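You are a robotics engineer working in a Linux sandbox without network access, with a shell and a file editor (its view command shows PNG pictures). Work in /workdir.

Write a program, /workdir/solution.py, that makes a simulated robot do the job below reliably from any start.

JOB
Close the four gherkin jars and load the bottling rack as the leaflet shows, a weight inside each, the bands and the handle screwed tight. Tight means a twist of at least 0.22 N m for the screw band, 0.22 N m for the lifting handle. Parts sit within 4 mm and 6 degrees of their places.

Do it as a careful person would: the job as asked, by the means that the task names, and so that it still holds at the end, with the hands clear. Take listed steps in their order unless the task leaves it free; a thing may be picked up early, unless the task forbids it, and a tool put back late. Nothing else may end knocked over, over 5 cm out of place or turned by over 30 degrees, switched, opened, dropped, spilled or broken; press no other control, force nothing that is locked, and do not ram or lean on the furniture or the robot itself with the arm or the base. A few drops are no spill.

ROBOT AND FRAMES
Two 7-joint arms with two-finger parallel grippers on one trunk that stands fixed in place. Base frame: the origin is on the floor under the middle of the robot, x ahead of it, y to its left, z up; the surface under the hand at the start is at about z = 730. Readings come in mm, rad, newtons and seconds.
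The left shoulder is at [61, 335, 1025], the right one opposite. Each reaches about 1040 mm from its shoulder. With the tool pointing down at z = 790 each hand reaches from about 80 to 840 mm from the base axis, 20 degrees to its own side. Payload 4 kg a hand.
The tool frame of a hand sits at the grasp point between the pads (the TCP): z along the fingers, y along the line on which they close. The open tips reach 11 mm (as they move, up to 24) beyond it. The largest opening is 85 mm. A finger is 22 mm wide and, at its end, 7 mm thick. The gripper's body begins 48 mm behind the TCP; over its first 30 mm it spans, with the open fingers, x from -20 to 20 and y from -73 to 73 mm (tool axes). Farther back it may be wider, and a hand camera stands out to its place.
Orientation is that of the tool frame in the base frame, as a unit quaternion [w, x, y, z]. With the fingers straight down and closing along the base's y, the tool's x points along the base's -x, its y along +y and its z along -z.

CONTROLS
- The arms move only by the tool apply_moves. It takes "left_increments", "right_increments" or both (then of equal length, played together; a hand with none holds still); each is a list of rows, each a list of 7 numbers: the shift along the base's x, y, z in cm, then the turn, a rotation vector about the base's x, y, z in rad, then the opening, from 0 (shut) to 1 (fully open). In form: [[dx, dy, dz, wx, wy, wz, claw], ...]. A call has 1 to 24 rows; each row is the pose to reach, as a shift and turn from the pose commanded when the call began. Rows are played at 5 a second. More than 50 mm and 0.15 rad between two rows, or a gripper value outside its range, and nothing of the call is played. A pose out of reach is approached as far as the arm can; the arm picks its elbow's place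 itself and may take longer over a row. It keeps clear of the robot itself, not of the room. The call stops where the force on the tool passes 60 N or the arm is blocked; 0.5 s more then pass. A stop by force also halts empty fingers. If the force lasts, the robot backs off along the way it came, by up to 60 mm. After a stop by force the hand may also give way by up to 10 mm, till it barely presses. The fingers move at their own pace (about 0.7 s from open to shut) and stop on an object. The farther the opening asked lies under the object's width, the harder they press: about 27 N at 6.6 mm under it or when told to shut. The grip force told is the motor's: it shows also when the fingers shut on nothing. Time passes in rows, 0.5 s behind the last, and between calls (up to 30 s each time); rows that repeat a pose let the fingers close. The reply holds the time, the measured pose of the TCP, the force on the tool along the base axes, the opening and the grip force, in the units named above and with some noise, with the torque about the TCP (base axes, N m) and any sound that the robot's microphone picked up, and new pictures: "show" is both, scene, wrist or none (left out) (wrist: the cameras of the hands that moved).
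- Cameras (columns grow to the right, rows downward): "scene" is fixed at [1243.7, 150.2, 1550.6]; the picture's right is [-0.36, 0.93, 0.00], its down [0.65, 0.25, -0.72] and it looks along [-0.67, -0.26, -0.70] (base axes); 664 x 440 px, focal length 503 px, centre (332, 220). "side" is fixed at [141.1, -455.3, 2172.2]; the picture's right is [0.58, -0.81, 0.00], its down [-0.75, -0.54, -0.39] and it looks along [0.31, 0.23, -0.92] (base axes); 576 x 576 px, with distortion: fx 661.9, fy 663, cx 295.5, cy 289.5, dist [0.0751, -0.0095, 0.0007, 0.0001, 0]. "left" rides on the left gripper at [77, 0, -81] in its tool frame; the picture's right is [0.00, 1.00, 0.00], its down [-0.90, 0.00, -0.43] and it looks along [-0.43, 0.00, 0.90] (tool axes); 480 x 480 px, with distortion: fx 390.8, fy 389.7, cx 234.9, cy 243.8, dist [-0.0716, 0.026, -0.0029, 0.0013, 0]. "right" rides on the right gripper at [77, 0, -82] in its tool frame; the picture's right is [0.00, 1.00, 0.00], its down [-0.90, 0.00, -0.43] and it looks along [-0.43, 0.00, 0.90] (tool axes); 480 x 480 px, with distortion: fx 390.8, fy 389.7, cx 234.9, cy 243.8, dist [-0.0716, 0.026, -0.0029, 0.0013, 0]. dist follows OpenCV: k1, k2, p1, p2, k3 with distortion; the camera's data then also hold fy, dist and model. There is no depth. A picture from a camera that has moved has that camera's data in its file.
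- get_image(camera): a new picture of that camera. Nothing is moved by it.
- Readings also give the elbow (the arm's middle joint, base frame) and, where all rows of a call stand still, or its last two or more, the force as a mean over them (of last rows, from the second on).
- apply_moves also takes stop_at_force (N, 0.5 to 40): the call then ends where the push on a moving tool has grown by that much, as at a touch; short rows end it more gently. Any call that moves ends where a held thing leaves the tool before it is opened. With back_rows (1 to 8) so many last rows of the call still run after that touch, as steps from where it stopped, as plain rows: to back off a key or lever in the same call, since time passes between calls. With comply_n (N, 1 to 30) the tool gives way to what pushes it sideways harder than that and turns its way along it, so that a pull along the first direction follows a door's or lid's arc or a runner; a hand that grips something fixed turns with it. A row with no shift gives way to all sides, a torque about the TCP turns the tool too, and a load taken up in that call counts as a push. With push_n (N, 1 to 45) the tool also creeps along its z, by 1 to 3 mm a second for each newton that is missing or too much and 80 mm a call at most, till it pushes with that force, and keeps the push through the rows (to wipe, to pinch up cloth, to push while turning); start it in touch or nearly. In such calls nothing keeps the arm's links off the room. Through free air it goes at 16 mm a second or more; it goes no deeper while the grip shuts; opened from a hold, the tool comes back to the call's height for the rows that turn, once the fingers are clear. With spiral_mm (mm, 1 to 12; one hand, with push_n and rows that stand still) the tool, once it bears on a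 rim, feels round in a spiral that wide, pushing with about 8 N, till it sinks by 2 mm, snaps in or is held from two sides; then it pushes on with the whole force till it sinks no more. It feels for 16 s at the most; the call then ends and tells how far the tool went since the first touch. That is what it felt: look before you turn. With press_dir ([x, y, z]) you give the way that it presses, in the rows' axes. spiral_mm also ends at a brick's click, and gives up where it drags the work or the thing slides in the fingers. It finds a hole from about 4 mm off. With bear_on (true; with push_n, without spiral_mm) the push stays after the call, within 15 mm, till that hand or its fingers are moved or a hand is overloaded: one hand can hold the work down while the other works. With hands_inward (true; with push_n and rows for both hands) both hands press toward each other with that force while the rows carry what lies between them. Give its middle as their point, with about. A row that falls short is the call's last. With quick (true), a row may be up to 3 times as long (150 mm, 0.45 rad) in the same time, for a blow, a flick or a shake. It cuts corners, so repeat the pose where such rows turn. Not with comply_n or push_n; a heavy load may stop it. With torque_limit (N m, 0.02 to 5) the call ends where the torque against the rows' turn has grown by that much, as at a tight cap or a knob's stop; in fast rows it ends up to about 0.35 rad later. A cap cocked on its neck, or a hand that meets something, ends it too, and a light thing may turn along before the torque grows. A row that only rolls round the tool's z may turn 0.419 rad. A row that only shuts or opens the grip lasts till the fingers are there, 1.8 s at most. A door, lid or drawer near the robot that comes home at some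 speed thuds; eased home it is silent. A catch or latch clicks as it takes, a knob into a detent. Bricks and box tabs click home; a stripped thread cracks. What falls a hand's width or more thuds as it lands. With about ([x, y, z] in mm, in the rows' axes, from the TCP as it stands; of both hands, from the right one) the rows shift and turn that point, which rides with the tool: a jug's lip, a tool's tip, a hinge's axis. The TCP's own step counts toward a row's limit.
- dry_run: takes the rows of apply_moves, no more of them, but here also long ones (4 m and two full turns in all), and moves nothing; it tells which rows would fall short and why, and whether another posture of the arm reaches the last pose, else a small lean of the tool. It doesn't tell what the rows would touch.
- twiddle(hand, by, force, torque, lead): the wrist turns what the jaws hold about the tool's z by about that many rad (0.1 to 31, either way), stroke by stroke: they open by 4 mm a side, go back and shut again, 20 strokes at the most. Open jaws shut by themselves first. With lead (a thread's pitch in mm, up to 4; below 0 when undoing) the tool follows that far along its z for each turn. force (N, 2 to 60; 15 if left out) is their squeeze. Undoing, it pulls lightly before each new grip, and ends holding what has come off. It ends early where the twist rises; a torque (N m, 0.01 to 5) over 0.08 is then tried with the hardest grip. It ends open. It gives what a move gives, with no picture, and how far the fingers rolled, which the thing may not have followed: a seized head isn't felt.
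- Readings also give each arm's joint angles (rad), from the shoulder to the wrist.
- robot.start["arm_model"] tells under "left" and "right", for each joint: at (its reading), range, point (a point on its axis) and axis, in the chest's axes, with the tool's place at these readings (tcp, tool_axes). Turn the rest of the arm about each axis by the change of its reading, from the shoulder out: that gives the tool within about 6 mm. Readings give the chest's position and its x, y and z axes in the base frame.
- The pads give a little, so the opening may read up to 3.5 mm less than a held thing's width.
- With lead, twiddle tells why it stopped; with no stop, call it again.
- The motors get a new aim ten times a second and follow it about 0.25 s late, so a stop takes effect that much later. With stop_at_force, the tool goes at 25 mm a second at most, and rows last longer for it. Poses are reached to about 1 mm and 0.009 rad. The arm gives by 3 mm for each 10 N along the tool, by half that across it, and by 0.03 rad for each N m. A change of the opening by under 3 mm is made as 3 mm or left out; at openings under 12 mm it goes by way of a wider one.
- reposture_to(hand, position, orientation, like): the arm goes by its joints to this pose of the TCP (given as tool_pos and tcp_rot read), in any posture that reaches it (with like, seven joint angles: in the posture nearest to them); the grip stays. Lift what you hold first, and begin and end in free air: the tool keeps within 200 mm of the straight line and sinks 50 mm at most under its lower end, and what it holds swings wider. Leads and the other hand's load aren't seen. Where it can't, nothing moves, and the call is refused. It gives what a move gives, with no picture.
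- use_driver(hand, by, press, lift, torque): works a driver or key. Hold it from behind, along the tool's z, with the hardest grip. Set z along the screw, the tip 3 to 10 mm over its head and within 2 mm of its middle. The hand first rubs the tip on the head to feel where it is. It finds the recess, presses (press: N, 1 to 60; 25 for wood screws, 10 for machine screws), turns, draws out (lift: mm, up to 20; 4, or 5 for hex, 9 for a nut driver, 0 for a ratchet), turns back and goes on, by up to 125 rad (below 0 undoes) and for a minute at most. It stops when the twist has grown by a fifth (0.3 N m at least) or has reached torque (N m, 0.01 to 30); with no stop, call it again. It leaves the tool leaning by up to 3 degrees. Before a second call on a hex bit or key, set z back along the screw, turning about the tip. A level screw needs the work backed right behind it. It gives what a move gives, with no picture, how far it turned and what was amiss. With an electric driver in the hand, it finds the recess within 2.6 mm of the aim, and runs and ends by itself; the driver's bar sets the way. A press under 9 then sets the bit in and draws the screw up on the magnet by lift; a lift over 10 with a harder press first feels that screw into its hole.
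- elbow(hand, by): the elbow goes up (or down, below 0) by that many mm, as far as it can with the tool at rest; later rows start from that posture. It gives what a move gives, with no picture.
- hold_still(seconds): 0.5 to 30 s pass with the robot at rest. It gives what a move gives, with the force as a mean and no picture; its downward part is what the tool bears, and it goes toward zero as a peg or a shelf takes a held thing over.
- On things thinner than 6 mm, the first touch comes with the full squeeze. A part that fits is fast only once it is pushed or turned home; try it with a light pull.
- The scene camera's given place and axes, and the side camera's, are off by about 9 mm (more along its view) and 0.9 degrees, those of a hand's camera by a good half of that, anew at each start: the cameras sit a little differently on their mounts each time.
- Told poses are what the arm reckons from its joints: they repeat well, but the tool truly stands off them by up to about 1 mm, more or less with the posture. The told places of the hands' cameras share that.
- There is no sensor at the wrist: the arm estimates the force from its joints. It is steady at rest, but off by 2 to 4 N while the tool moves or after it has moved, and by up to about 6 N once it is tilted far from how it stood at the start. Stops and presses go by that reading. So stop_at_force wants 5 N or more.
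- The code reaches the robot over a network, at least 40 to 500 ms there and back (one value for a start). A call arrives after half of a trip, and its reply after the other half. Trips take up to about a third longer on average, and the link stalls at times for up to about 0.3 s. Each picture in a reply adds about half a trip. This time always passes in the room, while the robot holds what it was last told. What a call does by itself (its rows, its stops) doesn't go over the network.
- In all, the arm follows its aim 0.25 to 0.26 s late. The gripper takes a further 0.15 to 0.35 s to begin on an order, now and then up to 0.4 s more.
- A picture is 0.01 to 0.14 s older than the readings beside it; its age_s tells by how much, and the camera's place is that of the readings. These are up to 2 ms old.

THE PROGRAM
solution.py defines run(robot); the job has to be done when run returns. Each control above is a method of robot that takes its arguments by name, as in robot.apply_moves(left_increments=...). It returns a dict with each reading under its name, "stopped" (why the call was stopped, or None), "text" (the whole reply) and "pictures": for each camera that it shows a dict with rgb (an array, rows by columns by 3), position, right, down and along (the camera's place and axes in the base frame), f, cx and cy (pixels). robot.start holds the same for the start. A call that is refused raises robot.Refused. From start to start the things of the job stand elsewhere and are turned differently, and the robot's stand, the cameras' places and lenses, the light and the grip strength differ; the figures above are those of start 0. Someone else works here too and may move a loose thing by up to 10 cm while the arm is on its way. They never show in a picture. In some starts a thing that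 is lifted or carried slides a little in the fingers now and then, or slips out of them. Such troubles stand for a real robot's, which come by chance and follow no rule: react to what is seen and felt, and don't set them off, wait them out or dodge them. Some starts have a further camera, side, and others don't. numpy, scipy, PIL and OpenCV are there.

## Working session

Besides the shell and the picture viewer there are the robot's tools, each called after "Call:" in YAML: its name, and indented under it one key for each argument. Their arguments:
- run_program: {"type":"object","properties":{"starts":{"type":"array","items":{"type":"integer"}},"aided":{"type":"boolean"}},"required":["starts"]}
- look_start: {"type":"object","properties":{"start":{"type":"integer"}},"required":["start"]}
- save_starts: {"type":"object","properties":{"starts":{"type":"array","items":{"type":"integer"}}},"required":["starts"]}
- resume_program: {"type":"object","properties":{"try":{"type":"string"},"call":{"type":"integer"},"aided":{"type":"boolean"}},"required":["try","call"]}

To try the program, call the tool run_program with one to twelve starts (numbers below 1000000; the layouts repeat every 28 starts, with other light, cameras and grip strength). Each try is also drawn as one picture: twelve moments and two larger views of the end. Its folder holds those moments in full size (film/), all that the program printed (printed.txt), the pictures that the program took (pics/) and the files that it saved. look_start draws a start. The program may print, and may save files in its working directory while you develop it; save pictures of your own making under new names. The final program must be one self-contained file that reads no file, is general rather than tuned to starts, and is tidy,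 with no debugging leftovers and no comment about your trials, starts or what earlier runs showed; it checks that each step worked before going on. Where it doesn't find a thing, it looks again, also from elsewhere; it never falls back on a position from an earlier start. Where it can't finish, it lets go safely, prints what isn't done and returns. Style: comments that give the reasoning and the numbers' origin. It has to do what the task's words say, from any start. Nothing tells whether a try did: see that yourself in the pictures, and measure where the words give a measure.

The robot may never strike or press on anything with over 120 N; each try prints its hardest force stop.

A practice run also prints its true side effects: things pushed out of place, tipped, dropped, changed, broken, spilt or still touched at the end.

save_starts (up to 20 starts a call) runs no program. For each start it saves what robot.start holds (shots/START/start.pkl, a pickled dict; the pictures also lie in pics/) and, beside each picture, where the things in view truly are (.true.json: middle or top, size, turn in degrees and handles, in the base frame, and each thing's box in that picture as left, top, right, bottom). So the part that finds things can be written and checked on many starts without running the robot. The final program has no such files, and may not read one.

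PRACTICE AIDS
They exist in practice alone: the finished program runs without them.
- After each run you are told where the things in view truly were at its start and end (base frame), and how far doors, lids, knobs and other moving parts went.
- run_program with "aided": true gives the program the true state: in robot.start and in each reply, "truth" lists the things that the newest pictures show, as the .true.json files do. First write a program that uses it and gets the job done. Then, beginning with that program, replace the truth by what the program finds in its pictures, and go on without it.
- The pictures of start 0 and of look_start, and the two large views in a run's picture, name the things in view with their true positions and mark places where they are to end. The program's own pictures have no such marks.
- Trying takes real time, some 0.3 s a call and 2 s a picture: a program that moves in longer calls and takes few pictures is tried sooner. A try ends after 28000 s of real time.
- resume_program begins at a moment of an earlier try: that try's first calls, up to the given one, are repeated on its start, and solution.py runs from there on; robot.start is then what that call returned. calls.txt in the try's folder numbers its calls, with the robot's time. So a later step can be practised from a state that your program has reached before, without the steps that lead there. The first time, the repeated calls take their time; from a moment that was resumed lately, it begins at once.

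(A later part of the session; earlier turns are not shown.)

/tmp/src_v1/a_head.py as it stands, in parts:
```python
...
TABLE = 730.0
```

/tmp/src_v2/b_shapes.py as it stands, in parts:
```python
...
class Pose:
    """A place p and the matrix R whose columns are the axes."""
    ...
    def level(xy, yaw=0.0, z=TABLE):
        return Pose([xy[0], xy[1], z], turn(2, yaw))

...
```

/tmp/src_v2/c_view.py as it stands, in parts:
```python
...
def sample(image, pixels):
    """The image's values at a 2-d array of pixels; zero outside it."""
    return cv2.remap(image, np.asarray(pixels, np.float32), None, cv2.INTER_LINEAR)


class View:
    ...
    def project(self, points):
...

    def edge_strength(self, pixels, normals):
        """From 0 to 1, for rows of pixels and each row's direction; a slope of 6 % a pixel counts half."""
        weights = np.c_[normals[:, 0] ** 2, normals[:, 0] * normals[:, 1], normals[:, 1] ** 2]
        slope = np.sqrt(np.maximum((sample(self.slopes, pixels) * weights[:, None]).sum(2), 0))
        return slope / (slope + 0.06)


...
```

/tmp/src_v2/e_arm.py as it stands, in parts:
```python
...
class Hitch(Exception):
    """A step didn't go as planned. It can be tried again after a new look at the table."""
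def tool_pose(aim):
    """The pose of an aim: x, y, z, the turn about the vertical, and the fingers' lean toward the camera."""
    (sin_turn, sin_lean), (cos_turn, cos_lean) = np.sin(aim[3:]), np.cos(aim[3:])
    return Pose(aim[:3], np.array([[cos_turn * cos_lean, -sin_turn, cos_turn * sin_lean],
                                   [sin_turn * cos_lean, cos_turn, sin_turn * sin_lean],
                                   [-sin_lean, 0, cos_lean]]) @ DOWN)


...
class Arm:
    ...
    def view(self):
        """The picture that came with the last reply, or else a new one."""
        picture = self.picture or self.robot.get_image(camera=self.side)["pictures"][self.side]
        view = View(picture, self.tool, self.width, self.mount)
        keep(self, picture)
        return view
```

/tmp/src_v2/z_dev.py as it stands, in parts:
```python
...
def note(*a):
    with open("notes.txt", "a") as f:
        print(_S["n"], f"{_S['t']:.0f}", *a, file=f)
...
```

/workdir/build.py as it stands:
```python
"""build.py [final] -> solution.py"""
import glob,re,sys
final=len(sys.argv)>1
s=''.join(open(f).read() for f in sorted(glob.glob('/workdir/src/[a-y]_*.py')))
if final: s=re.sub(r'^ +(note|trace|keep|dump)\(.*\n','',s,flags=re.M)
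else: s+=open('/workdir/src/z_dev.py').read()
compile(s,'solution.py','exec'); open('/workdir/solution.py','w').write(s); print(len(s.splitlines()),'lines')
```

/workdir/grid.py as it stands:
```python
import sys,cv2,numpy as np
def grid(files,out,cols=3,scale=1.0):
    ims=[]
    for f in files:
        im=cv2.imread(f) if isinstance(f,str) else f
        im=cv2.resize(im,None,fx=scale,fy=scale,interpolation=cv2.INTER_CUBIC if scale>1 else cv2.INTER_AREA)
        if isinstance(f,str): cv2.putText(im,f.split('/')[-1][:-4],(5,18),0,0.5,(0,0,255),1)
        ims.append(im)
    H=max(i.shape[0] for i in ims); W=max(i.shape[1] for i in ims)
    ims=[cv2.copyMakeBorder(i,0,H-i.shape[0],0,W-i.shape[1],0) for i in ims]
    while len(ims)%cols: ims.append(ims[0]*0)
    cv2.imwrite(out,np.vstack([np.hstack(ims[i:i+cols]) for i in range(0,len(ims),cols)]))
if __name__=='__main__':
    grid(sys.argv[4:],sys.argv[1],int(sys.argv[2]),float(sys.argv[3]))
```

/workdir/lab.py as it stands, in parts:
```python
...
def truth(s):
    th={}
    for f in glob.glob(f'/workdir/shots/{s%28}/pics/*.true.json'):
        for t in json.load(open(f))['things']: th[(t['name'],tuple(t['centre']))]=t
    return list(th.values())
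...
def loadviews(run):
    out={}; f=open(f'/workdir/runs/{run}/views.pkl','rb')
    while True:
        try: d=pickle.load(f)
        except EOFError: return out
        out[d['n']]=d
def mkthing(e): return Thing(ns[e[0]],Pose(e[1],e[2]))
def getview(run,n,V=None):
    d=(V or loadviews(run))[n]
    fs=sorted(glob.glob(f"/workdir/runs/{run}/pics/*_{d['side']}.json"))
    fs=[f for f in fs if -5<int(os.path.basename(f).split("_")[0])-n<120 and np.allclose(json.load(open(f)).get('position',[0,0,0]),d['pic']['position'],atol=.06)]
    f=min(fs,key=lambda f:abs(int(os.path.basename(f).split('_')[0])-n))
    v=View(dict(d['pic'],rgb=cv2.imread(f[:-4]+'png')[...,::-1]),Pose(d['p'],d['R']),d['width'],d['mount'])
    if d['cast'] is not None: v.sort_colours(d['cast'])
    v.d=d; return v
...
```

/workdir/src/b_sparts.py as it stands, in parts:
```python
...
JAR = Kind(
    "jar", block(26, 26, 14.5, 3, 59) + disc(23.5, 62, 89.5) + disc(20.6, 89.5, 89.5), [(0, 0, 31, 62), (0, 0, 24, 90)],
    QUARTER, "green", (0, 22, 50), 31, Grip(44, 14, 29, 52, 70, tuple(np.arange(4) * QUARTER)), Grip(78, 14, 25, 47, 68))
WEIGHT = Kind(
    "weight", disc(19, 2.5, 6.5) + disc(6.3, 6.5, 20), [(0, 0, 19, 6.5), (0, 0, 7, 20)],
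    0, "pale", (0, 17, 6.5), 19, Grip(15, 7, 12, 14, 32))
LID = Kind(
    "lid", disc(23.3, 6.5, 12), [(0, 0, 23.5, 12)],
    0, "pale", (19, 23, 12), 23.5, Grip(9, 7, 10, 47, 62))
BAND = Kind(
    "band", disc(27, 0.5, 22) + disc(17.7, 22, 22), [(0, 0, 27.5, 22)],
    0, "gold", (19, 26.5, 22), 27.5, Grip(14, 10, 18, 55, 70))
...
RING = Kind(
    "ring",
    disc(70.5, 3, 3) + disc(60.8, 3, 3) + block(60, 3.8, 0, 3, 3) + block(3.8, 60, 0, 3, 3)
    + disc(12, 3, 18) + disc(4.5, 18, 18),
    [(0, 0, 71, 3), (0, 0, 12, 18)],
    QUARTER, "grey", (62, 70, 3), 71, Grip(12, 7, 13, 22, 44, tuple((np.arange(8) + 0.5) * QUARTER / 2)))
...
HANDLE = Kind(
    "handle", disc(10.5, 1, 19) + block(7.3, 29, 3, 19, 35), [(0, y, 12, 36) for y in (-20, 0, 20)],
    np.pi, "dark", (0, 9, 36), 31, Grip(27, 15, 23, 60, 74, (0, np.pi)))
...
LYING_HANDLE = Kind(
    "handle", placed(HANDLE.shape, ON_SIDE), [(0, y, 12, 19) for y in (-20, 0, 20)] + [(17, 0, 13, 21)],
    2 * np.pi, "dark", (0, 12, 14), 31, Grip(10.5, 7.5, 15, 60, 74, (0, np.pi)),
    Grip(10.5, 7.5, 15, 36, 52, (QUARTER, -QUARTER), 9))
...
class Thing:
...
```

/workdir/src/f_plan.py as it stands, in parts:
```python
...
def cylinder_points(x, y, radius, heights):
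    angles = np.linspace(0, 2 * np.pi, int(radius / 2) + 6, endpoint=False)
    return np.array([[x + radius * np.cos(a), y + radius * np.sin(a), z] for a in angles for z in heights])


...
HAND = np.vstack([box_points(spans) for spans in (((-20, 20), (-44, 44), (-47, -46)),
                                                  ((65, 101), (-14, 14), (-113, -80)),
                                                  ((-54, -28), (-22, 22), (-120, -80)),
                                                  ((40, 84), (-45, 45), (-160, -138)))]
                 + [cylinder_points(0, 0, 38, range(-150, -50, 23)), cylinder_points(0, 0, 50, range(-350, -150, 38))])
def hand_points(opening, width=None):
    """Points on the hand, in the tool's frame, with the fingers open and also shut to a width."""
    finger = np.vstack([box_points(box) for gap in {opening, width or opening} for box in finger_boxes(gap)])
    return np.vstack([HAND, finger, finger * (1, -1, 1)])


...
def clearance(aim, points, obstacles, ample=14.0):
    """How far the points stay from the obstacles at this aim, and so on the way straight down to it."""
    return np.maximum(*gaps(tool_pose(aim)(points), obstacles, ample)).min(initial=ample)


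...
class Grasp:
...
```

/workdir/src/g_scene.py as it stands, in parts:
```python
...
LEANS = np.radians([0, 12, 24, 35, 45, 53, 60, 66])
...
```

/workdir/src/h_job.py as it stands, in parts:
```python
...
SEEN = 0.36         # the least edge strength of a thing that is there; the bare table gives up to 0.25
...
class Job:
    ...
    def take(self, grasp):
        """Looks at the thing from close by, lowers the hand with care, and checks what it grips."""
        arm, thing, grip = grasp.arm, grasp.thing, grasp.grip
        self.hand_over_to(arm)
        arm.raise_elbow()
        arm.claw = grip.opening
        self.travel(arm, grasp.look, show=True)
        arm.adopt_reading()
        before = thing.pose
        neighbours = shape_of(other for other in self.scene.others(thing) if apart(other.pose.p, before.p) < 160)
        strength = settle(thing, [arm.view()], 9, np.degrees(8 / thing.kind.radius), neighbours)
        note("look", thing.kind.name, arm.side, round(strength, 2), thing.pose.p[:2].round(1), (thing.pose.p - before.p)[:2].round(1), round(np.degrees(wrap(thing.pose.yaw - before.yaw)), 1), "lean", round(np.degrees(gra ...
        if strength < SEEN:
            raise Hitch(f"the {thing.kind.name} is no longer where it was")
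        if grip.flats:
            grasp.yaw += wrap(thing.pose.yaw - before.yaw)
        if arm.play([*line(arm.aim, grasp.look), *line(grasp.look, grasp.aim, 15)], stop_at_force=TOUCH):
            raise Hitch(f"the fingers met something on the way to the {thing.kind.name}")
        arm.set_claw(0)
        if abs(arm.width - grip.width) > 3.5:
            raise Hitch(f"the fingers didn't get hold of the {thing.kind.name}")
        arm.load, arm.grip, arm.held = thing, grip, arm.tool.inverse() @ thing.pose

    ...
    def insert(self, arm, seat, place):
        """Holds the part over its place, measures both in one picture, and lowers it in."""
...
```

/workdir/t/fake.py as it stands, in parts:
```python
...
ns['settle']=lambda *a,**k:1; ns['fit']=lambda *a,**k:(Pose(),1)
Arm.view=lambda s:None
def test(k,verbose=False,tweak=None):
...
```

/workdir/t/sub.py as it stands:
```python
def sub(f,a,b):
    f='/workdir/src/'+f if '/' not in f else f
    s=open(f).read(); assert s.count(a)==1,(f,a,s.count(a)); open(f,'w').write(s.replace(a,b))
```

View /tmp/g.png

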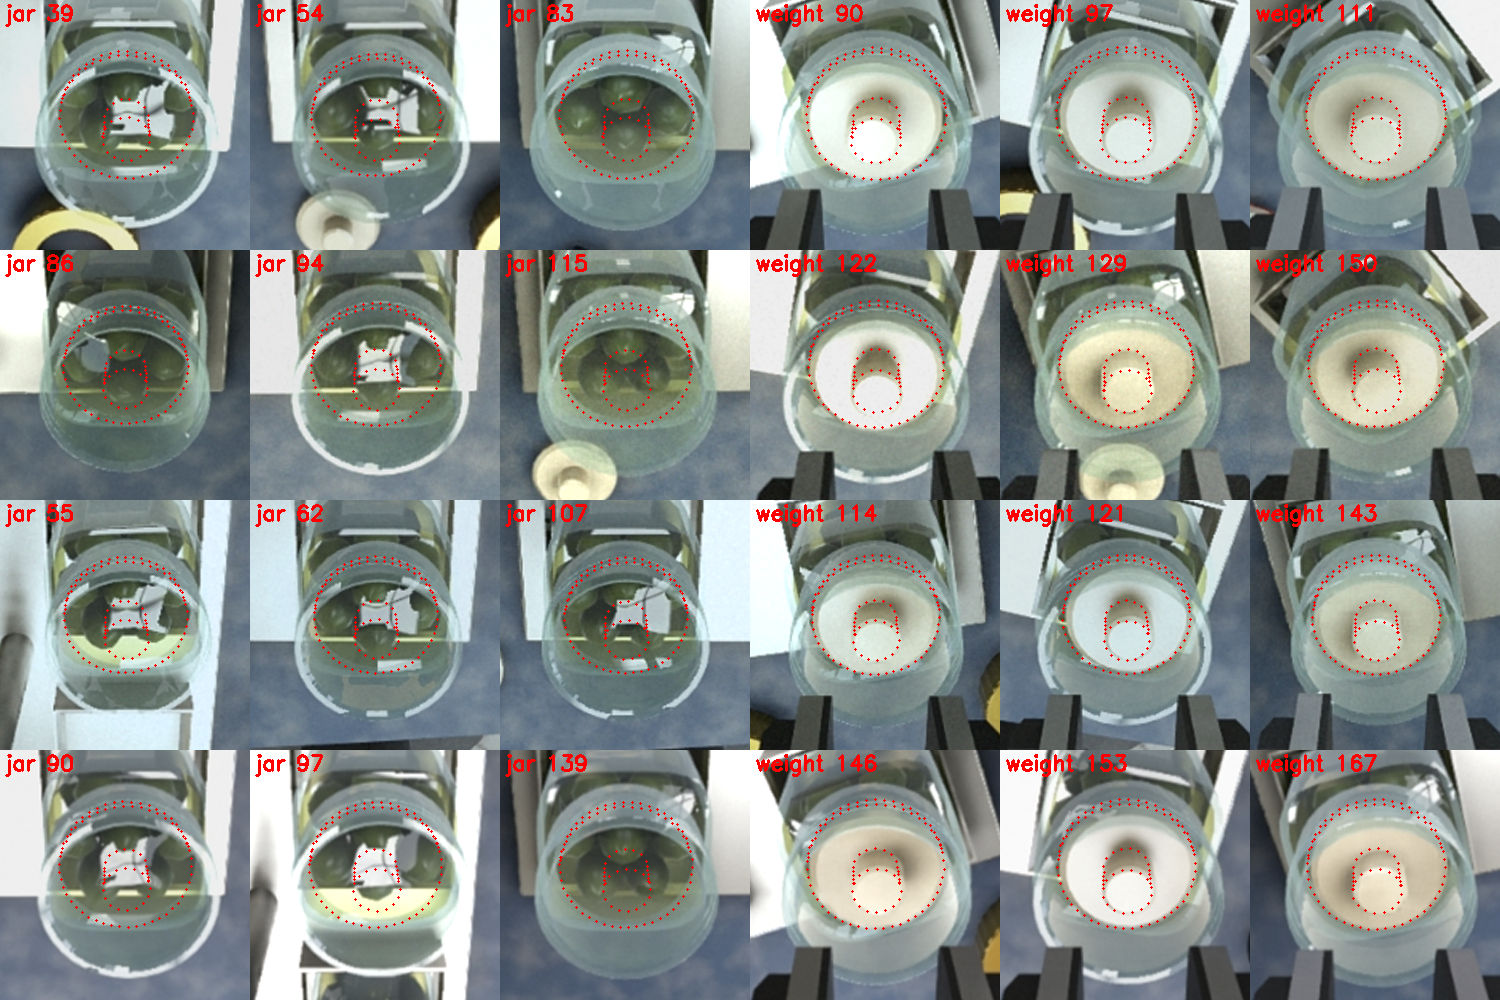

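```bash
cd /workdir && python3 - <<'E'
from lab import *
from collections import defaultdict
R=defaultdict(list)
for run in ('015_start0','017_start29','017_start2','017_start35','017_start17'):
    V=loadviews(run)
    for l in open(f'runs/{run}/notes.txt'):
        w=l.split()
        if w[2]!='placed' or w[3] not in ('jar','weight'): continue
        n=int(w[0]); v=getview(run,n,V); t=mkthing(v.d['state']['assembly'][-1])
        pts=np.vstack([cylinder_points(*t.pose.p[:2],r,[TABLE+75.5]) for r in (4,7,10,13)])
        px=v.project(pts)[None]
        L=sample(v.tone,px)[0][:,2]; tab=np.median(v.tone[...,2][v.colours['table']>0])
        R[w[3]].append((round(float(sample(v.colours['pale'],px).mean()),2),round(float(np.percentile(L,25)-tab),2),round(float(np.percentile(L,25)-np.median(v.tone[...,2])),2),round(float(np.exp(np.percentile(L,25))))))
for k in R: print(k,*R[k])
E
```

```text
jar (0.28, -0.33, -0.31, 98) (0.35, -0.31, -0.36, 71) (0.47, -0.33, -0.33, 88) (0.0, -0.37, -0.42, 64) (0.02, -0.27, -0.33, 49) (0.22, -0.29, -0.29, 100) (0.3, -0.19, -0.23, 100) (0.0, -0.34, -0.39, 74) (0.52, -0.11, -0.15, 85) (0.26, -0.3, -0.33, 87) (0.0, -0.37, -0.41, 63) (0.28, -0.21, -0.27, 75) (0.32, -0.28, -0.31, 93) (0.55, 0.04, -0.06, 100) (0.27, -0.22, -0.25, 97) (0.0, -0.32, -0.39, 56) (0.32, -0.26, -0.31, 80) (0.54, -0.25, -0.25, 85) (0.37, -0.25, -0.3, 84) (0.0, -0.47, -0.54, 49)
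weight (0.95, 0.62, 0.58, 188) (0.85, 0.48, 0.48, 194) (1.0, 0.69, 0.61, 169) (0.99, 0.56, 0.43, 191) (0.81, 0.52, 0.54, 219) (1.0, 0.69, 0.63, 171) (1.0, 0.51, 0.51, 204) (0.88, 0.45, 0.34, 189) (0.93, 0.64, 0.52, 146) (0.84, 0.51, 0.46, 206) (0.92, 0.51, 0.46, 139) (1.0, 0.63, 0.55, 160) (0.98, 0.64, 0.53, 150) (0.86, 0.55, 0.51, 198) (0.84, 0.44, 0.35, 178) (1.0, 0.71, 0.6, 160) (1.0, 0.65, 0.56, 139) (1.0, 0.62, 0.54, 128) (0.85, 0.47, 0.51, 171)
```

```bash
cd /workdir && python3 - <<'E'
import sys; sys.path.insert(0,'t')
from sub import sub
H='h_job.py'
sub(H,'''UPEND =''','''SEATED = 0.52       # the same for a part in the rack, where the parts around it give up to 0.5
UPEND =''')
sub(H,'''        if strength < SEEN:
            raise Hitch(f"the {thing.kind.name} isn't seen in its place")
        scene.loaded[''','''        # In the glass a weight has faint edges, but it is paler than most of the picture, and gherkins are darker.
        top = thing.pose(np.vstack([cylinder_points(0, 0, radius, [6.5]) for radius in (4, 7, 10, 13)]))
        note("light", round(view.lightness(top), 2))
        if view.lightness(top) < 0.15 if thing.kind is WEIGHT else strength < SEATED:
            raise Hitch(f"the {thing.kind.name} isn't seen in its place")
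        scene.loaded[''')
sub(H,'''        if strength < SEEN:
            raise Hitch(f"the {thing.kind.name} isn't seen in its place")
        scene.loose.append''','''        if strength < SEATED:
            raise Hitch(f"the {thing.kind.name} isn't seen in its place")
        scene.loose.append''')
sub('c_view.py','''    def edge_strength(self''','''    def lightness(self, points):
        """By how much three quarters of the points are lighter than the picture's median, in log colour."""
        return np.percentile(sample(self.tone, self.project(points)[None])[0, :, 2], 25) - np.median(self.tone[..., 2])

    def edge_strength(self''')
sub('t/fake.py',"Arm.view=lambda s:None","class FV:\n    def lightness(s,p): return 1\nArm.view=lambda s:FV()")
E
python3 t/fake.py 1 25 && python3 - <<'E'
# do the deeper grips keep the hand off the held part and the table at every lean?
import sys; sys.path.insert(0,'/workdir')
from lab import *
for kind in (JAR,WEIGHT,LID,BAND,RING,HANDLE,LYING_HANDLE):
    for grip in kind.grips:
        out=[]
        for lean in LEANS:
            t=Thing(kind,Pose.level((600,0)))
            g=Grasp(None,t,grip,(grip.flats or [0])[0],lean)
            T=tool_pose(g.aim); P=T(hand_points(grip.opening,grip.width)); Hh=T(HAND)
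            out.append(f"{np.degrees(lean):.0f}: tab {P[:,2].min()-TABLE:.1f} self {clearance(g.aim,HAND,t.bulk,30):.0f}")
        print(kind.name,grip.height,' | '.join(out))
E
```

```text
1 ok 2s rows 1664 calls 212 [800. -82.] [570.   0.] jR0* hR0* jL0* RACKR24 RACKR12 RACKR12 RACKR0 jL24* wL35* hR50*
25 ok 2s rows 1668 calls 208 [ 596. -165.] [ 490. -100.] wR0* RACKR0 RACKR0 jL12* jL12* jR24* bR45* hL12* hL50*
jar 44 0: tab 30.0 self 7 | 12: tab 30.0 self 6 | 24: tab 30.0 self 6 | 35: tab 30.0 self 5 | 45: tab 30.0 self 9 | 53: tab 30.0 self 7 | 60: tab 30.0 self 11 | 66: tab 30.0 self 11
jar 78 0: tab 64.0 self 30 | 12: tab 64.0 self 30 | 24: tab 64.0 self 30 | 35: tab 64.0 self 26 | 45: tab 64.0 self 25 | 53: tab 64.0 self 24 | 60: tab 64.0 self 23 | 66: tab 64.0 self 18
weight 15 0: tab 8.0 self 30 | 12: tab 8.0 self 30 | 24: tab 8.0 self 30 | 35: tab 8.0 self 30 | 45: tab 8.0 self 30 | 53: tab 8.0 self 30 | 60: tab 8.0 self 30 | 66: tab 8.0 self 30
lid 9 0: tab 2.0 self 30 | 12: tab 2.0 self 30 | 24: tab 2.0 self 30 | 35: tab 2.0 self 30 | 45: tab 2.0 self 30 | 53: tab 2.0 self 30 | 60: tab 2.0 self 29 | 66: tab 2.0 self 30
band 14 0: tab 4.0 self 30 | 12: tab 4.0 self 30 | 24: tab 4.0 self 30 | 35: tab 4.0 self 30 | 45: tab 4.0 self 26 | 53: tab 4.0 self 25 | 60: tab 4.0 self 22 | 66: tab 4.0 self 23
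ring 12 0: tab 5.0 self 30 | 12: tab 5.0 self 30 | 24: tab 5.0 self 30 | 35: tab 5.0 self 30 | 45: tab 5.0 self 30 | 53: tab 5.0 self 30 | 60: tab 5.0 self 20 | 66: tab 5.0 self 11
handle 27 0: tab 12.0 self 30 | 12: tab 12.0 self 30 | 24: tab 12.0 self 30 | 35: tab 12.0 self 30 | 45: tab 12.0 self 30 | 53: tab 12.0 self 29 | 60: tab 12.0 self 27 | 66: tab 12.0 self 27
handle 10.5 0: tab 3.0 self 30 | 12: tab 3.0 self 30 | 24: tab 3.0 self 30 | 35: tab 3.0 self 30 | 45: tab 3.0 self 23 | 53: tab 3.0 self 25 | 60: tab 3.0 self 20 | 66: tab 3.0 self 21
handle 10.5 0: tab 3.0 self 30 | 12: tab 3.0 self 30 | 24: tab 3.0 self 30 | 35: tab 3.0 self 30 | 45: tab 3.0 self 27 | 53: tab 3.0 self 27 | 60: tab 3.0 self 22 | 66: tab 3.0 self 23
```

```bash
cd /workdir && python3 - <<'E'
from lab import *
print(sorted({round(t['centre'][2],1) for s in range(28) for t in truth(s) if t['name']=='glass lid'}))
E
python3 build.py
```

```text
[736.0]
1600 lines
```

Call:
run_program:
  starts: [2,17,25,35,42]

```text
start 2: the program ran to its end; ended at 1293 s after 442 calls; force stops 0; side effects: none; picture: runs/018_start2/film.png
truly, at the start (base frame, mm): bottling rack middle [660.0, 0.0, 799.0], turned -90.0 degrees; square gherkin jar middle [723.0, 178.0, 775.0], turned -30.0 degrees; pickle weight middle [869.0, 27.0, 740.0], turned -51.0 degrees; glass lid middle [617.0, 317.0, 736.0], turned 9.0 degrees; square gherkin jar middle [699.0, 353.0, 775.0], turned 25.0 degrees; pickle weight middle [462.0, 313.0, 740.0], turned 140.0 degrees; glass lid middle [566.0, 181.0, 736.0], turned 83.0 degrees; square gherkin jar middle [596.0, 537.0, 775.0], turned -180.0 degrees; pickle weight middle [737.0, 537.0, 740.0], turned 58.0 degrees; glass lid middle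 [920.0, 434.0, 736.0], turned -71.0 degrees; square gherkin jar middle [569.0, 406.0, 775.0], turned 141.0 degrees; pickle weight middle [466.0, 117.0, 740.0], turned 74.0 degrees; glass lid middle [474.0, 506.0, 736.0], turned 72.0 degrees; hold-down ring middle [630.0, -394.0, 739.0], turned 94.0 degrees; screw band middle [488.0, -50.0, 741.0], turned 85.0 degrees; screw band middle [832.0, -67.0, 741.0], turned 170.0 degrees
truly, at the end (base frame, mm): bottling rack middle [556.0, -10.0, 799.0], turned -90.0 degrees; square gherkin jar middle [509.0, -58.0, 782.0], turned -1.0 degrees; pickle weight middle [509.0, -57.0, 809.0], turned -18.0 degrees; glass lid middle [603.0, -58.0, 827.0], turned 84.0 degrees; square gherkin jar middle [509.0, 36.0, 782.0], turned 1.0 degrees; pickle weight middle [510.0, 35.0, 809.0], turned 111.0 degrees; glass lid middle [602.0, 35.0, 827.0], turned -8.0 degrees; square gherkin jar middle [603.0, 36.0, 782.0], turned 90.0 degrees; pickle weight middle [603.0, -57.0, 809.0], turned 121.0 degrees; glass lid middle [509.0, -58.0, 827.0], turned -63.0 degrees; square gherkin jar middle [604.0, -58.0, 782.0], turned 90.0 degrees; pickle weight middle [602.0, 35.0, 809.0], turned 9.0 degrees; glass lid middle [509.0, 35.0, 827.0], turned 14.0 degrees; hold-down ring middle [556.0, -11.0, 845.0], turned 84.0 degrees; screw band middle [509.0, -58.0, 824.0], turned -85.0 degrees; screw band middle [603.0, 36.0, 824.0], turned -48.0 degrees
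Setback: the fingers didn't get hold of the jar
Setback: the fingers didn't get hold of the jar
Setback: the jar has slipped
Setback: the handle has come off its thread
Setback: the handle has come off its thread
Setback: row 1 steps farther than a row can; nothing moved
Setback: row 1 steps farther than a row can; nothing moved
Setback: row 1 steps farther than a row can; nothing moved
Setback: row 1 steps farther than a row can; nothing moved
Setback: row 1 steps farther than a row can; nothing moved
Setback: row 1 steps farther than a row can; nothing moved
Setback: row 1 steps farther than a row can; nothing moved
Setback: row 1 steps farther than a row can; nothing moved
Setback: row 1 steps farther than a row can; nothing moved
Not done: 1 x handle

start 17: the program ran to its end; ended at 1447 s after 476 calls; force stops 0; side effects: none; picture: runs/018_start17/film.png
truly, at the start (base frame, mm): bottling rack middle [820.0, 32.0, 799.0], turned -147.0 degrees; square gherkin jar middle [759.0, 260.0, 775.0], turned 4.0 degrees; pickle weight middle [622.0, -91.0, 740.0], turned -111.0 degrees; glass lid middle [565.0, 131.0, 736.0], turned 148.0 degrees; square gherkin jar middle [495.0, 248.0, 775.0], turned 1.0 degrees; pickle weight middle [495.0, 98.0, 740.0], turned -6.0 degrees; glass lid middle [674.0, 207.0, 736.0], turned -123.0 degrees; square gherkin jar middle [614.0, 529.0, 775.0], turned -155.0 degrees; pickle weight middle [533.0, 378.0, 740.0], turned -167.0 degrees; glass lid middle [786.0, 394.0, 736.0], turned -2.0 degrees; square gherkin jar middle [661.0, 387.0, 775.0], turned -138.0 degrees; pickle weight middle [557.0, 28.0, 740.0], turned 86.0 degrees; glass lid middle [523.0, 458.0, 736.0], turned -14.0 degrees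; hold-down ring middle [531.0, -371.0, 739.0], turned -66.0 degrees; screw band middle [640.0, 32.0, 741.0], turned 146.0 degrees; screw band middle [731.0, -267.0, 741.0], turned -47.0 degrees
truly, at the end (base frame, mm): bottling rack middle [601.0, -1.0, 799.0], turned -153.0 degrees; square gherkin jar middle [581.0, -64.0, 782.0], turned 27.0 degrees; pickle weight middle [664.0, -21.0, 809.0], turned 7.0 degrees; glass lid middle [665.0, -21.0, 827.0], turned 153.0 degrees; square gherkin jar middle [538.0, 19.0, 782.0], turned 27.0 degrees; pickle weight middle [580.0, -64.0, 809.0], turned 73.0 degrees; glass lid middle [537.0, 19.0, 827.0], turned -127.0 degrees; square gherkin jar middle [665.0, -21.0, 782.0], turned -153.0 degrees; pickle weight middle [621.0, 64.0, 809.0], turned 115.0 degrees; glass lid middle [581.0, -64.0, 827.0], turned 36.0 degrees; square gherkin jar middle [620.0, 63.0, 782.0], turned 117.0 degrees; pickle weight middle [537.0, 18.0, 809.0], turned 85.0 degrees; glass lid middle [621.0, 64.0, 827.0], turned -102.0 degrees; hold-down ring middle [601.0, 0.0, 845.0], turned -62.0 degrees; screw band middle [620.0, 63.0, 824.0], turned -179.0 degrees; screw band middle [538.0, 19.0, 824.0], turned 127.0 degrees
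Setback: the fingers didn't get hold of the jar
Setback: the fingers didn't get hold of the jar
Setback: the fingers didn't get hold of the jar
Setback: the fingers didn't get hold of the jar
The rack is loaded, with the bands and the handle tight.

start 25: the program ran to its end; ended at 610 s after 170 calls; force stops 0; side effects: none; picture: runs/018_start25/film.png
truly, at the start (base frame, mm): bottling rack middle [596.0, -166.0, 799.0], turned -94.0 degrees; square gherkin jar middle [663.0, 8.0, 775.0], turned -151.0 degrees; pickle weight middle [448.0, -63.0, 740.0], turned -158.0 degrees; glass lid middle [424.0, -248.0, 736.0], turned 25.0 degrees; square gherkin jar middle [759.0, 55.0, 775.0], turned 76.0 degrees; pickle weight middle [402.0, 228.0, 740.0], turned 85.0 degrees; glass lid middle [557.0, 110.0, 736.0], turned -162.0 degrees; square gherkin jar middle [818.0, -161.0, 775.0], turned 58.0 degrees; pickle weight middle [407.0, 135.0, 740.0], turned -3.0 degrees; glass lid middle [629.0, 151.0, 736.0], turned 1.0 degrees; square gherkin jar middle [824.0, 274.0, 775.0], turned 148.0 degrees; pickle weight middle [542.0, 193.0, 740.0], turned -90.0 degrees; glass lid middle [469.0, 103.0, 736.0], turned 90.0 degrees; hold-down ring middle [477.0, -544.0, 739.0], turned -128.0 degrees; screw band middle [516.0, -339.0, 741.0], turned 36.0 degrees; screw band middle [608.0, -369.0, 741.0], turned -84.0 degrees
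truly, at the end (base frame, mm): bottling rack middle [490.0, -100.0, 799.0], turned -95.0 degrees; square gherkin jar middle [541.0, -57.0, 782.0], turned 176.0 degrees; pickle weight middle [420.0, -341.0, 740.0], turned -158.0 degrees; glass lid middle [424.0, -248.0, 736.0], turned 25.0 degrees; square gherkin jar middle [533.0, -151.0, 782.0], turned 85.0 degrees; pickle weight middle [402.0, 228.0, 740.0], turned 85.0 degrees; glass lid middle [557.0, 110.0, 736.0], turned -162.0 degrees; square gherkin jar middle [818.0, -161.0, 775.0], turned 58.0 degrees; pickle weight middle [407.0, 135.0, 740.0], turned -3.0 degrees; glass lid middle [629.0, 151.0, 736.0], turned 1.0 degrees; square gherkin jar middle [721.0, 281.0, 775.0], turned 148.0 degrees; pickle weight middle [542.0, 193.0, 740.0], turned -90.0 degrees; glass lid middle [469.0, 103.0, 736.0], turned 90.0 degrees; hold-down ring middle [477.0, -544.0, 739.0], turned -128.0 degrees; screw band middle [516.0, -339.0, 741.0], turned 36.0 degrees; screw band middle [608.0, -369.0, 741.0], turned -84.0 degrees
Setback: the fingers didn't get hold of the jar
Setback: the fingers didn't get hold of the jar
Setback: the fingers didn't get hold of the jar
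Setback: the fingers didn't get hold of the jar
Setback: the fingers didn't get hold of the jar
Not done: 2 x jar, 4 x weight, 4 x lid, 4 x band, 1 x ring, 1 x handle

start 35: the program ran to its end; ended at 492 s after 153 calls; force stops 0; side effects: none; picture: runs/018_start35/film.png
truly, at the start (base frame, mm): bottling rack middle [773.0, 89.0, 799.0], turned 11.0 degrees; square gherkin jar middle [648.0, 267.0, 775.0], turned -165.0 degrees; pickle weight middle [628.0, 36.0, 740.0], turned 18.0 degrees; glass lid middle [388.0, -219.0, 736.0], turned 83.0 degrees; square gherkin jar middle [488.0, 55.0, 775.0], turned -63.0 degrees; pickle weight middle [479.0, 244.0, 740.0], turned 32.0 degrees; glass lid middle [425.0, 477.0, 736.0], turned 146.0 degrees; square gherkin jar middle [847.0, 269.0, 775.0], turned 164.0 degrees; pickle weight middle [678.0, 455.0, 740.0], turned -165.0 degrees; glass lid middle [496.0, 321.0, 736.0], turned 51.0 degrees; square gherkin jar middle [582.0, 533.0, 775.0], turned -141.0 degrees; pickle weight middle [484.0, 137.0, 740.0], turned 172.0 degrees; glass lid middle [781.0, 411.0, 736.0], turned -90.0 degrees; hold-down ring middle [482.0, -361.0, 739.0], turned -179.0 degrees; screw band middle [559.0, -196.0, 741.0], turned -179.0 degrees; screw band middle [663.0, -101.0, 741.0], turned -49.0 degrees
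truly, at the end (base frame, mm): bottling rack middle [551.0, 20.0, 799.0], turned 10.0 degrees; square gherkin jar middle [648.0, 267.0, 775.0], turned -165.0 degrees; pickle weight middle [422.0, -60.0, 740.0], turned 17.0 degrees; glass lid middle [388.0, -219.0, 736.0], turned 83.0 degrees; square gherkin jar middle [561.0, 201.0, 775.0], turned -63.0 degrees; pickle weight middle [479.0, 244.0, 740.0], turned 32.0 degrees; glass lid middle [425.0, 477.0, 736.0], turned 146.0 degrees; square gherkin jar middle [847.0, 269.0, 775.0], turned 164.0 degrees; pickle weight middle [678.0, 455.0, 740.0], turned -165.0 degrees; glass lid middle [496.0, 321.0, 736.0], turned 51.0 degrees; square gherkin jar middle [581.0, 535.0, 775.0], turned -141.0 degrees; pickle weight middle [484.0, 137.0, 740.0], turned 172.0 degrees; glass lid middle [781.0, 411.0, 736.0], turned -90.0 degrees; hold-down ring middle [482.0, -361.0, 739.0], turned -179.0 degrees; screw band middle [559.0, -196.0, 741.0], turned -179.0 degrees; screw band middle [663.0, -101.0, 741.0], turned -49.0 degrees
Setback: the fingers didn't get hold of the jar
Setback: the fingers didn't get hold of the jar
Setback: the fingers didn't get hold of the jar
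Setback: the fingers didn't get hold of the jar
Setback: the fingers didn't get hold of the jar
Not done: 4 x jar, 4 x weight, 4 x lid, 4 x band, 1 x ring, 1 x handle

start 42: the program ran to its end; ended at 1005 s after 365 calls; force stops 0; side effects: none; picture: runs/018_start42/film.png
truly, at the start (base frame, mm): bottling rack middle [705.0, -103.0, 799.0], turned -84.0 degrees; square gherkin jar middle [739.0, 256.0, 775.0], turned 58.0 degrees; pickle weight middle [610.0, 387.0, 740.0], turned -177.0 degrees; glass lid middle [659.0, 55.0, 736.0], turned 153.0 degrees; square gherkin jar middle [842.0, 234.0, 775.0], turned -6.0 degrees; pickle weight middle [698.0, 432.0, 740.0], turned -72.0 degrees; glass lid middle [487.0, 46.0, 736.0], turned -52.0 degrees; square gherkin jar middle [936.0, 61.0, 775.0], turned 173.0 degrees; pickle weight middle [540.0, 396.0, 740.0], turned -21.0 degrees; glass lid middle [742.0, 343.0, 736.0], turned 43.0 degrees; square gherkin jar middle [628.0, 226.0, 775.0], turned -54.0 degrees; pickle weight middle [532.0, 312.0, 740.0], turned -141.0 degrees; glass lid middle [580.0, 115.0, 736.0], turned -120.0 degrees; hold-down ring middle [581.0, -529.0, 739.0], turned -100.0 degrees; screw band middle [590.0, -290.0, 741.0], turned -104.0 degrees; screw band middle [758.0, -311.0, 741.0], turned 39.0 degrees
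truly, at the end (base frame, mm): bottling rack middle [580.0, 0.0, 799.0], turned -84.0 degrees; square gherkin jar middle [528.0, 43.0, 782.0], turned 95.0 degrees; pickle weight middle [633.0, -42.0, 809.0], turned -96.0 degrees; glass lid middle [622.0, 52.0, 827.0], turned 35.0 degrees; square gherkin jar middle [632.0, -42.0, 782.0], turned 6.0 degrees; pickle weight middle [537.0, -52.0, 809.0], turned -64.0 degrees; glass lid middle [528.0, 43.0, 827.0], turned -60.0 degrees; square gherkin jar middle [539.0, -52.0, 782.0], turned -175.0 degrees; pickle weight middle [622.0, 53.0, 809.0], turned -129.0 degrees; glass lid middle [633.0, -42.0, 827.0], turned 63.0 degrees; square gherkin jar middle [622.0, 52.0, 782.0], turned -84.0 degrees; pickle weight middle [527.0, 43.0, 809.0], turned -176.0 degrees; glass lid middle [538.0, -52.0, 827.0], turned -86.0 degrees; hold-down ring middle [580.0, 1.0, 845.0], turned -84.0 degrees; screw band middle [632.0, -42.0, 824.0], turned 86.0 degrees; screw band middle [622.0, 52.0, 824.0], turned -160.0 degrees
The rack is loaded, with the bands and the handle tight.
```

```bash
cd /workdir; for s in 2 17 25 35 42; do echo == $s; grep -B1 HITCH runs/018_start$s/notes.txt | grep -v '^--' | cut -c1-150 | head -24; done
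```

```text
== 2
57 193 look jar left 0.67 [568.9 404.8] [ 0.4 -0.8] 0.6 lean 0 merit 7.4
59 201 HITCH the fingers didn't get hold of the jar
77 266 look jar left 0.65 [569.4 404.4] [ 0.4 -0.3] 0.3 lean 0 merit 9.8
79 273 HITCH the fingers didn't get hold of the jar
114 399 slip jar 0.0 [575. 165. 774.]
114 399 HITCH the jar has slipped
375 1127 stroke 1.0 of 25.13 False 0.06 60.1 890.6
378 1135 HITCH the handle has come off its thread
402 1223 stroke 0.99 of 25.13 False 0.13 60.1 891.6
405 1232 HITCH the handle has come off its thread
422 1283 scene [('rack', 555, -10)] cpu 83
422 1283 HITCH row 1 steps farther than a row can; nothing moved
422 1283 HITCH row 1 steps farther than a row can; nothing moved
422 1283 HITCH row 1 steps farther than a row can; nothing moved
422 1283 HITCH row 1 steps farther than a row can; nothing moved
422 1283 HITCH row 1 steps farther than a row can; nothing moved
422 1283 HITCH row 1 steps farther than a row can; nothing moved
422 1283 HITCH row 1 steps farther than a row can; nothing moved
422 1283 HITCH row 1 steps farther than a row can; nothing moved
422 1283 HITCH row 1 steps farther than a row can; nothing moved
== 17
78 242 look jar left 0.61 [493.5 248.4] [ 0.  -0.3] 0.8 lean 0 merit 9.2
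80 250 HITCH the fingers didn't get hold of the jar
98 320 look jar left 0.61 [493.5 248.5] [-0.3 -0.4] 0.6 lean 0 merit 11.9
100 328 HITCH the fingers didn't get hold of the jar
132 448 look jar left 0.58 [611.8 528.8] [-0.5 -1.2] -0.6 lean 0 merit 7.9
134 456 HITCH the fingers didn't get hold of the jar
166 565 look jar left 0.63 [720.1 300.1] [-0.1 -0.4] -0.9 lean 0 merit 7.2
168 572 HITCH the fingers didn't get hold of the jar
== 25
76 258 look jar left 0.6 [719.9 280.3] [0.3 0.2] -2.0 lean 0 merit 6.5
78 266 HITCH the fingers didn't get hold of the jar
96 339 look jar left 0.6 [719.8 280.4] [-0.9 -1. ] -1.4 lean 0 merit 7.2
98 346 HITCH the fingers didn't get hold of the jar
117 425 look jar left 0.64 [720.2 280.1] [0.1 0.1] -3.7 lean 0 merit 8.8
119 433 HITCH the fingers didn't get hold of the jar
138 511 look jar left 0.6 [721.2 279.9] [ 0.3 -0.8] 1.8 lean 0 merit 11.7
140 518 HITCH the fingers didn't get hold of the jar
158 594 look jar left 0.61 [721.  279.9] [0.1 0. ] 0.9 lean 0 merit 13.2
160 602 HITCH the fingers didn't get hold of the jar
== 35
63 189 look jar left 0.66 [581.3 532.8] [ 0.3 -1.9] -1.7 lean 0 merit 7.8
65 196 HITCH the fingers didn't get hold of the jar
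83 258 look jar left 0.68 [581.1 534.1] [ 0.1 -0.8] -2.6 lean 0 merit 10.7
85 265 HITCH the fingers didn't get hold of the jar
103 331 look jar left 0.63 [581.4 534.9] [0.3 0.3] -0.3 lean 0 merit 11.7
105 338 HITCH the fingers didn't get hold of the jar
123 405 look jar left 0.69 [560.3 200.9] [-0.5 -0.3] 1.4 lean 0 merit 13.9
125 412 HITCH the fingers didn't get hold of the jar
143 479 look jar left 0.7 [581.4 534.4] [ 0.1 -0.5] 0.5 lean 0 merit 18.8
145 486 HITCH the fingers didn't get hold of the jar
== 42
```

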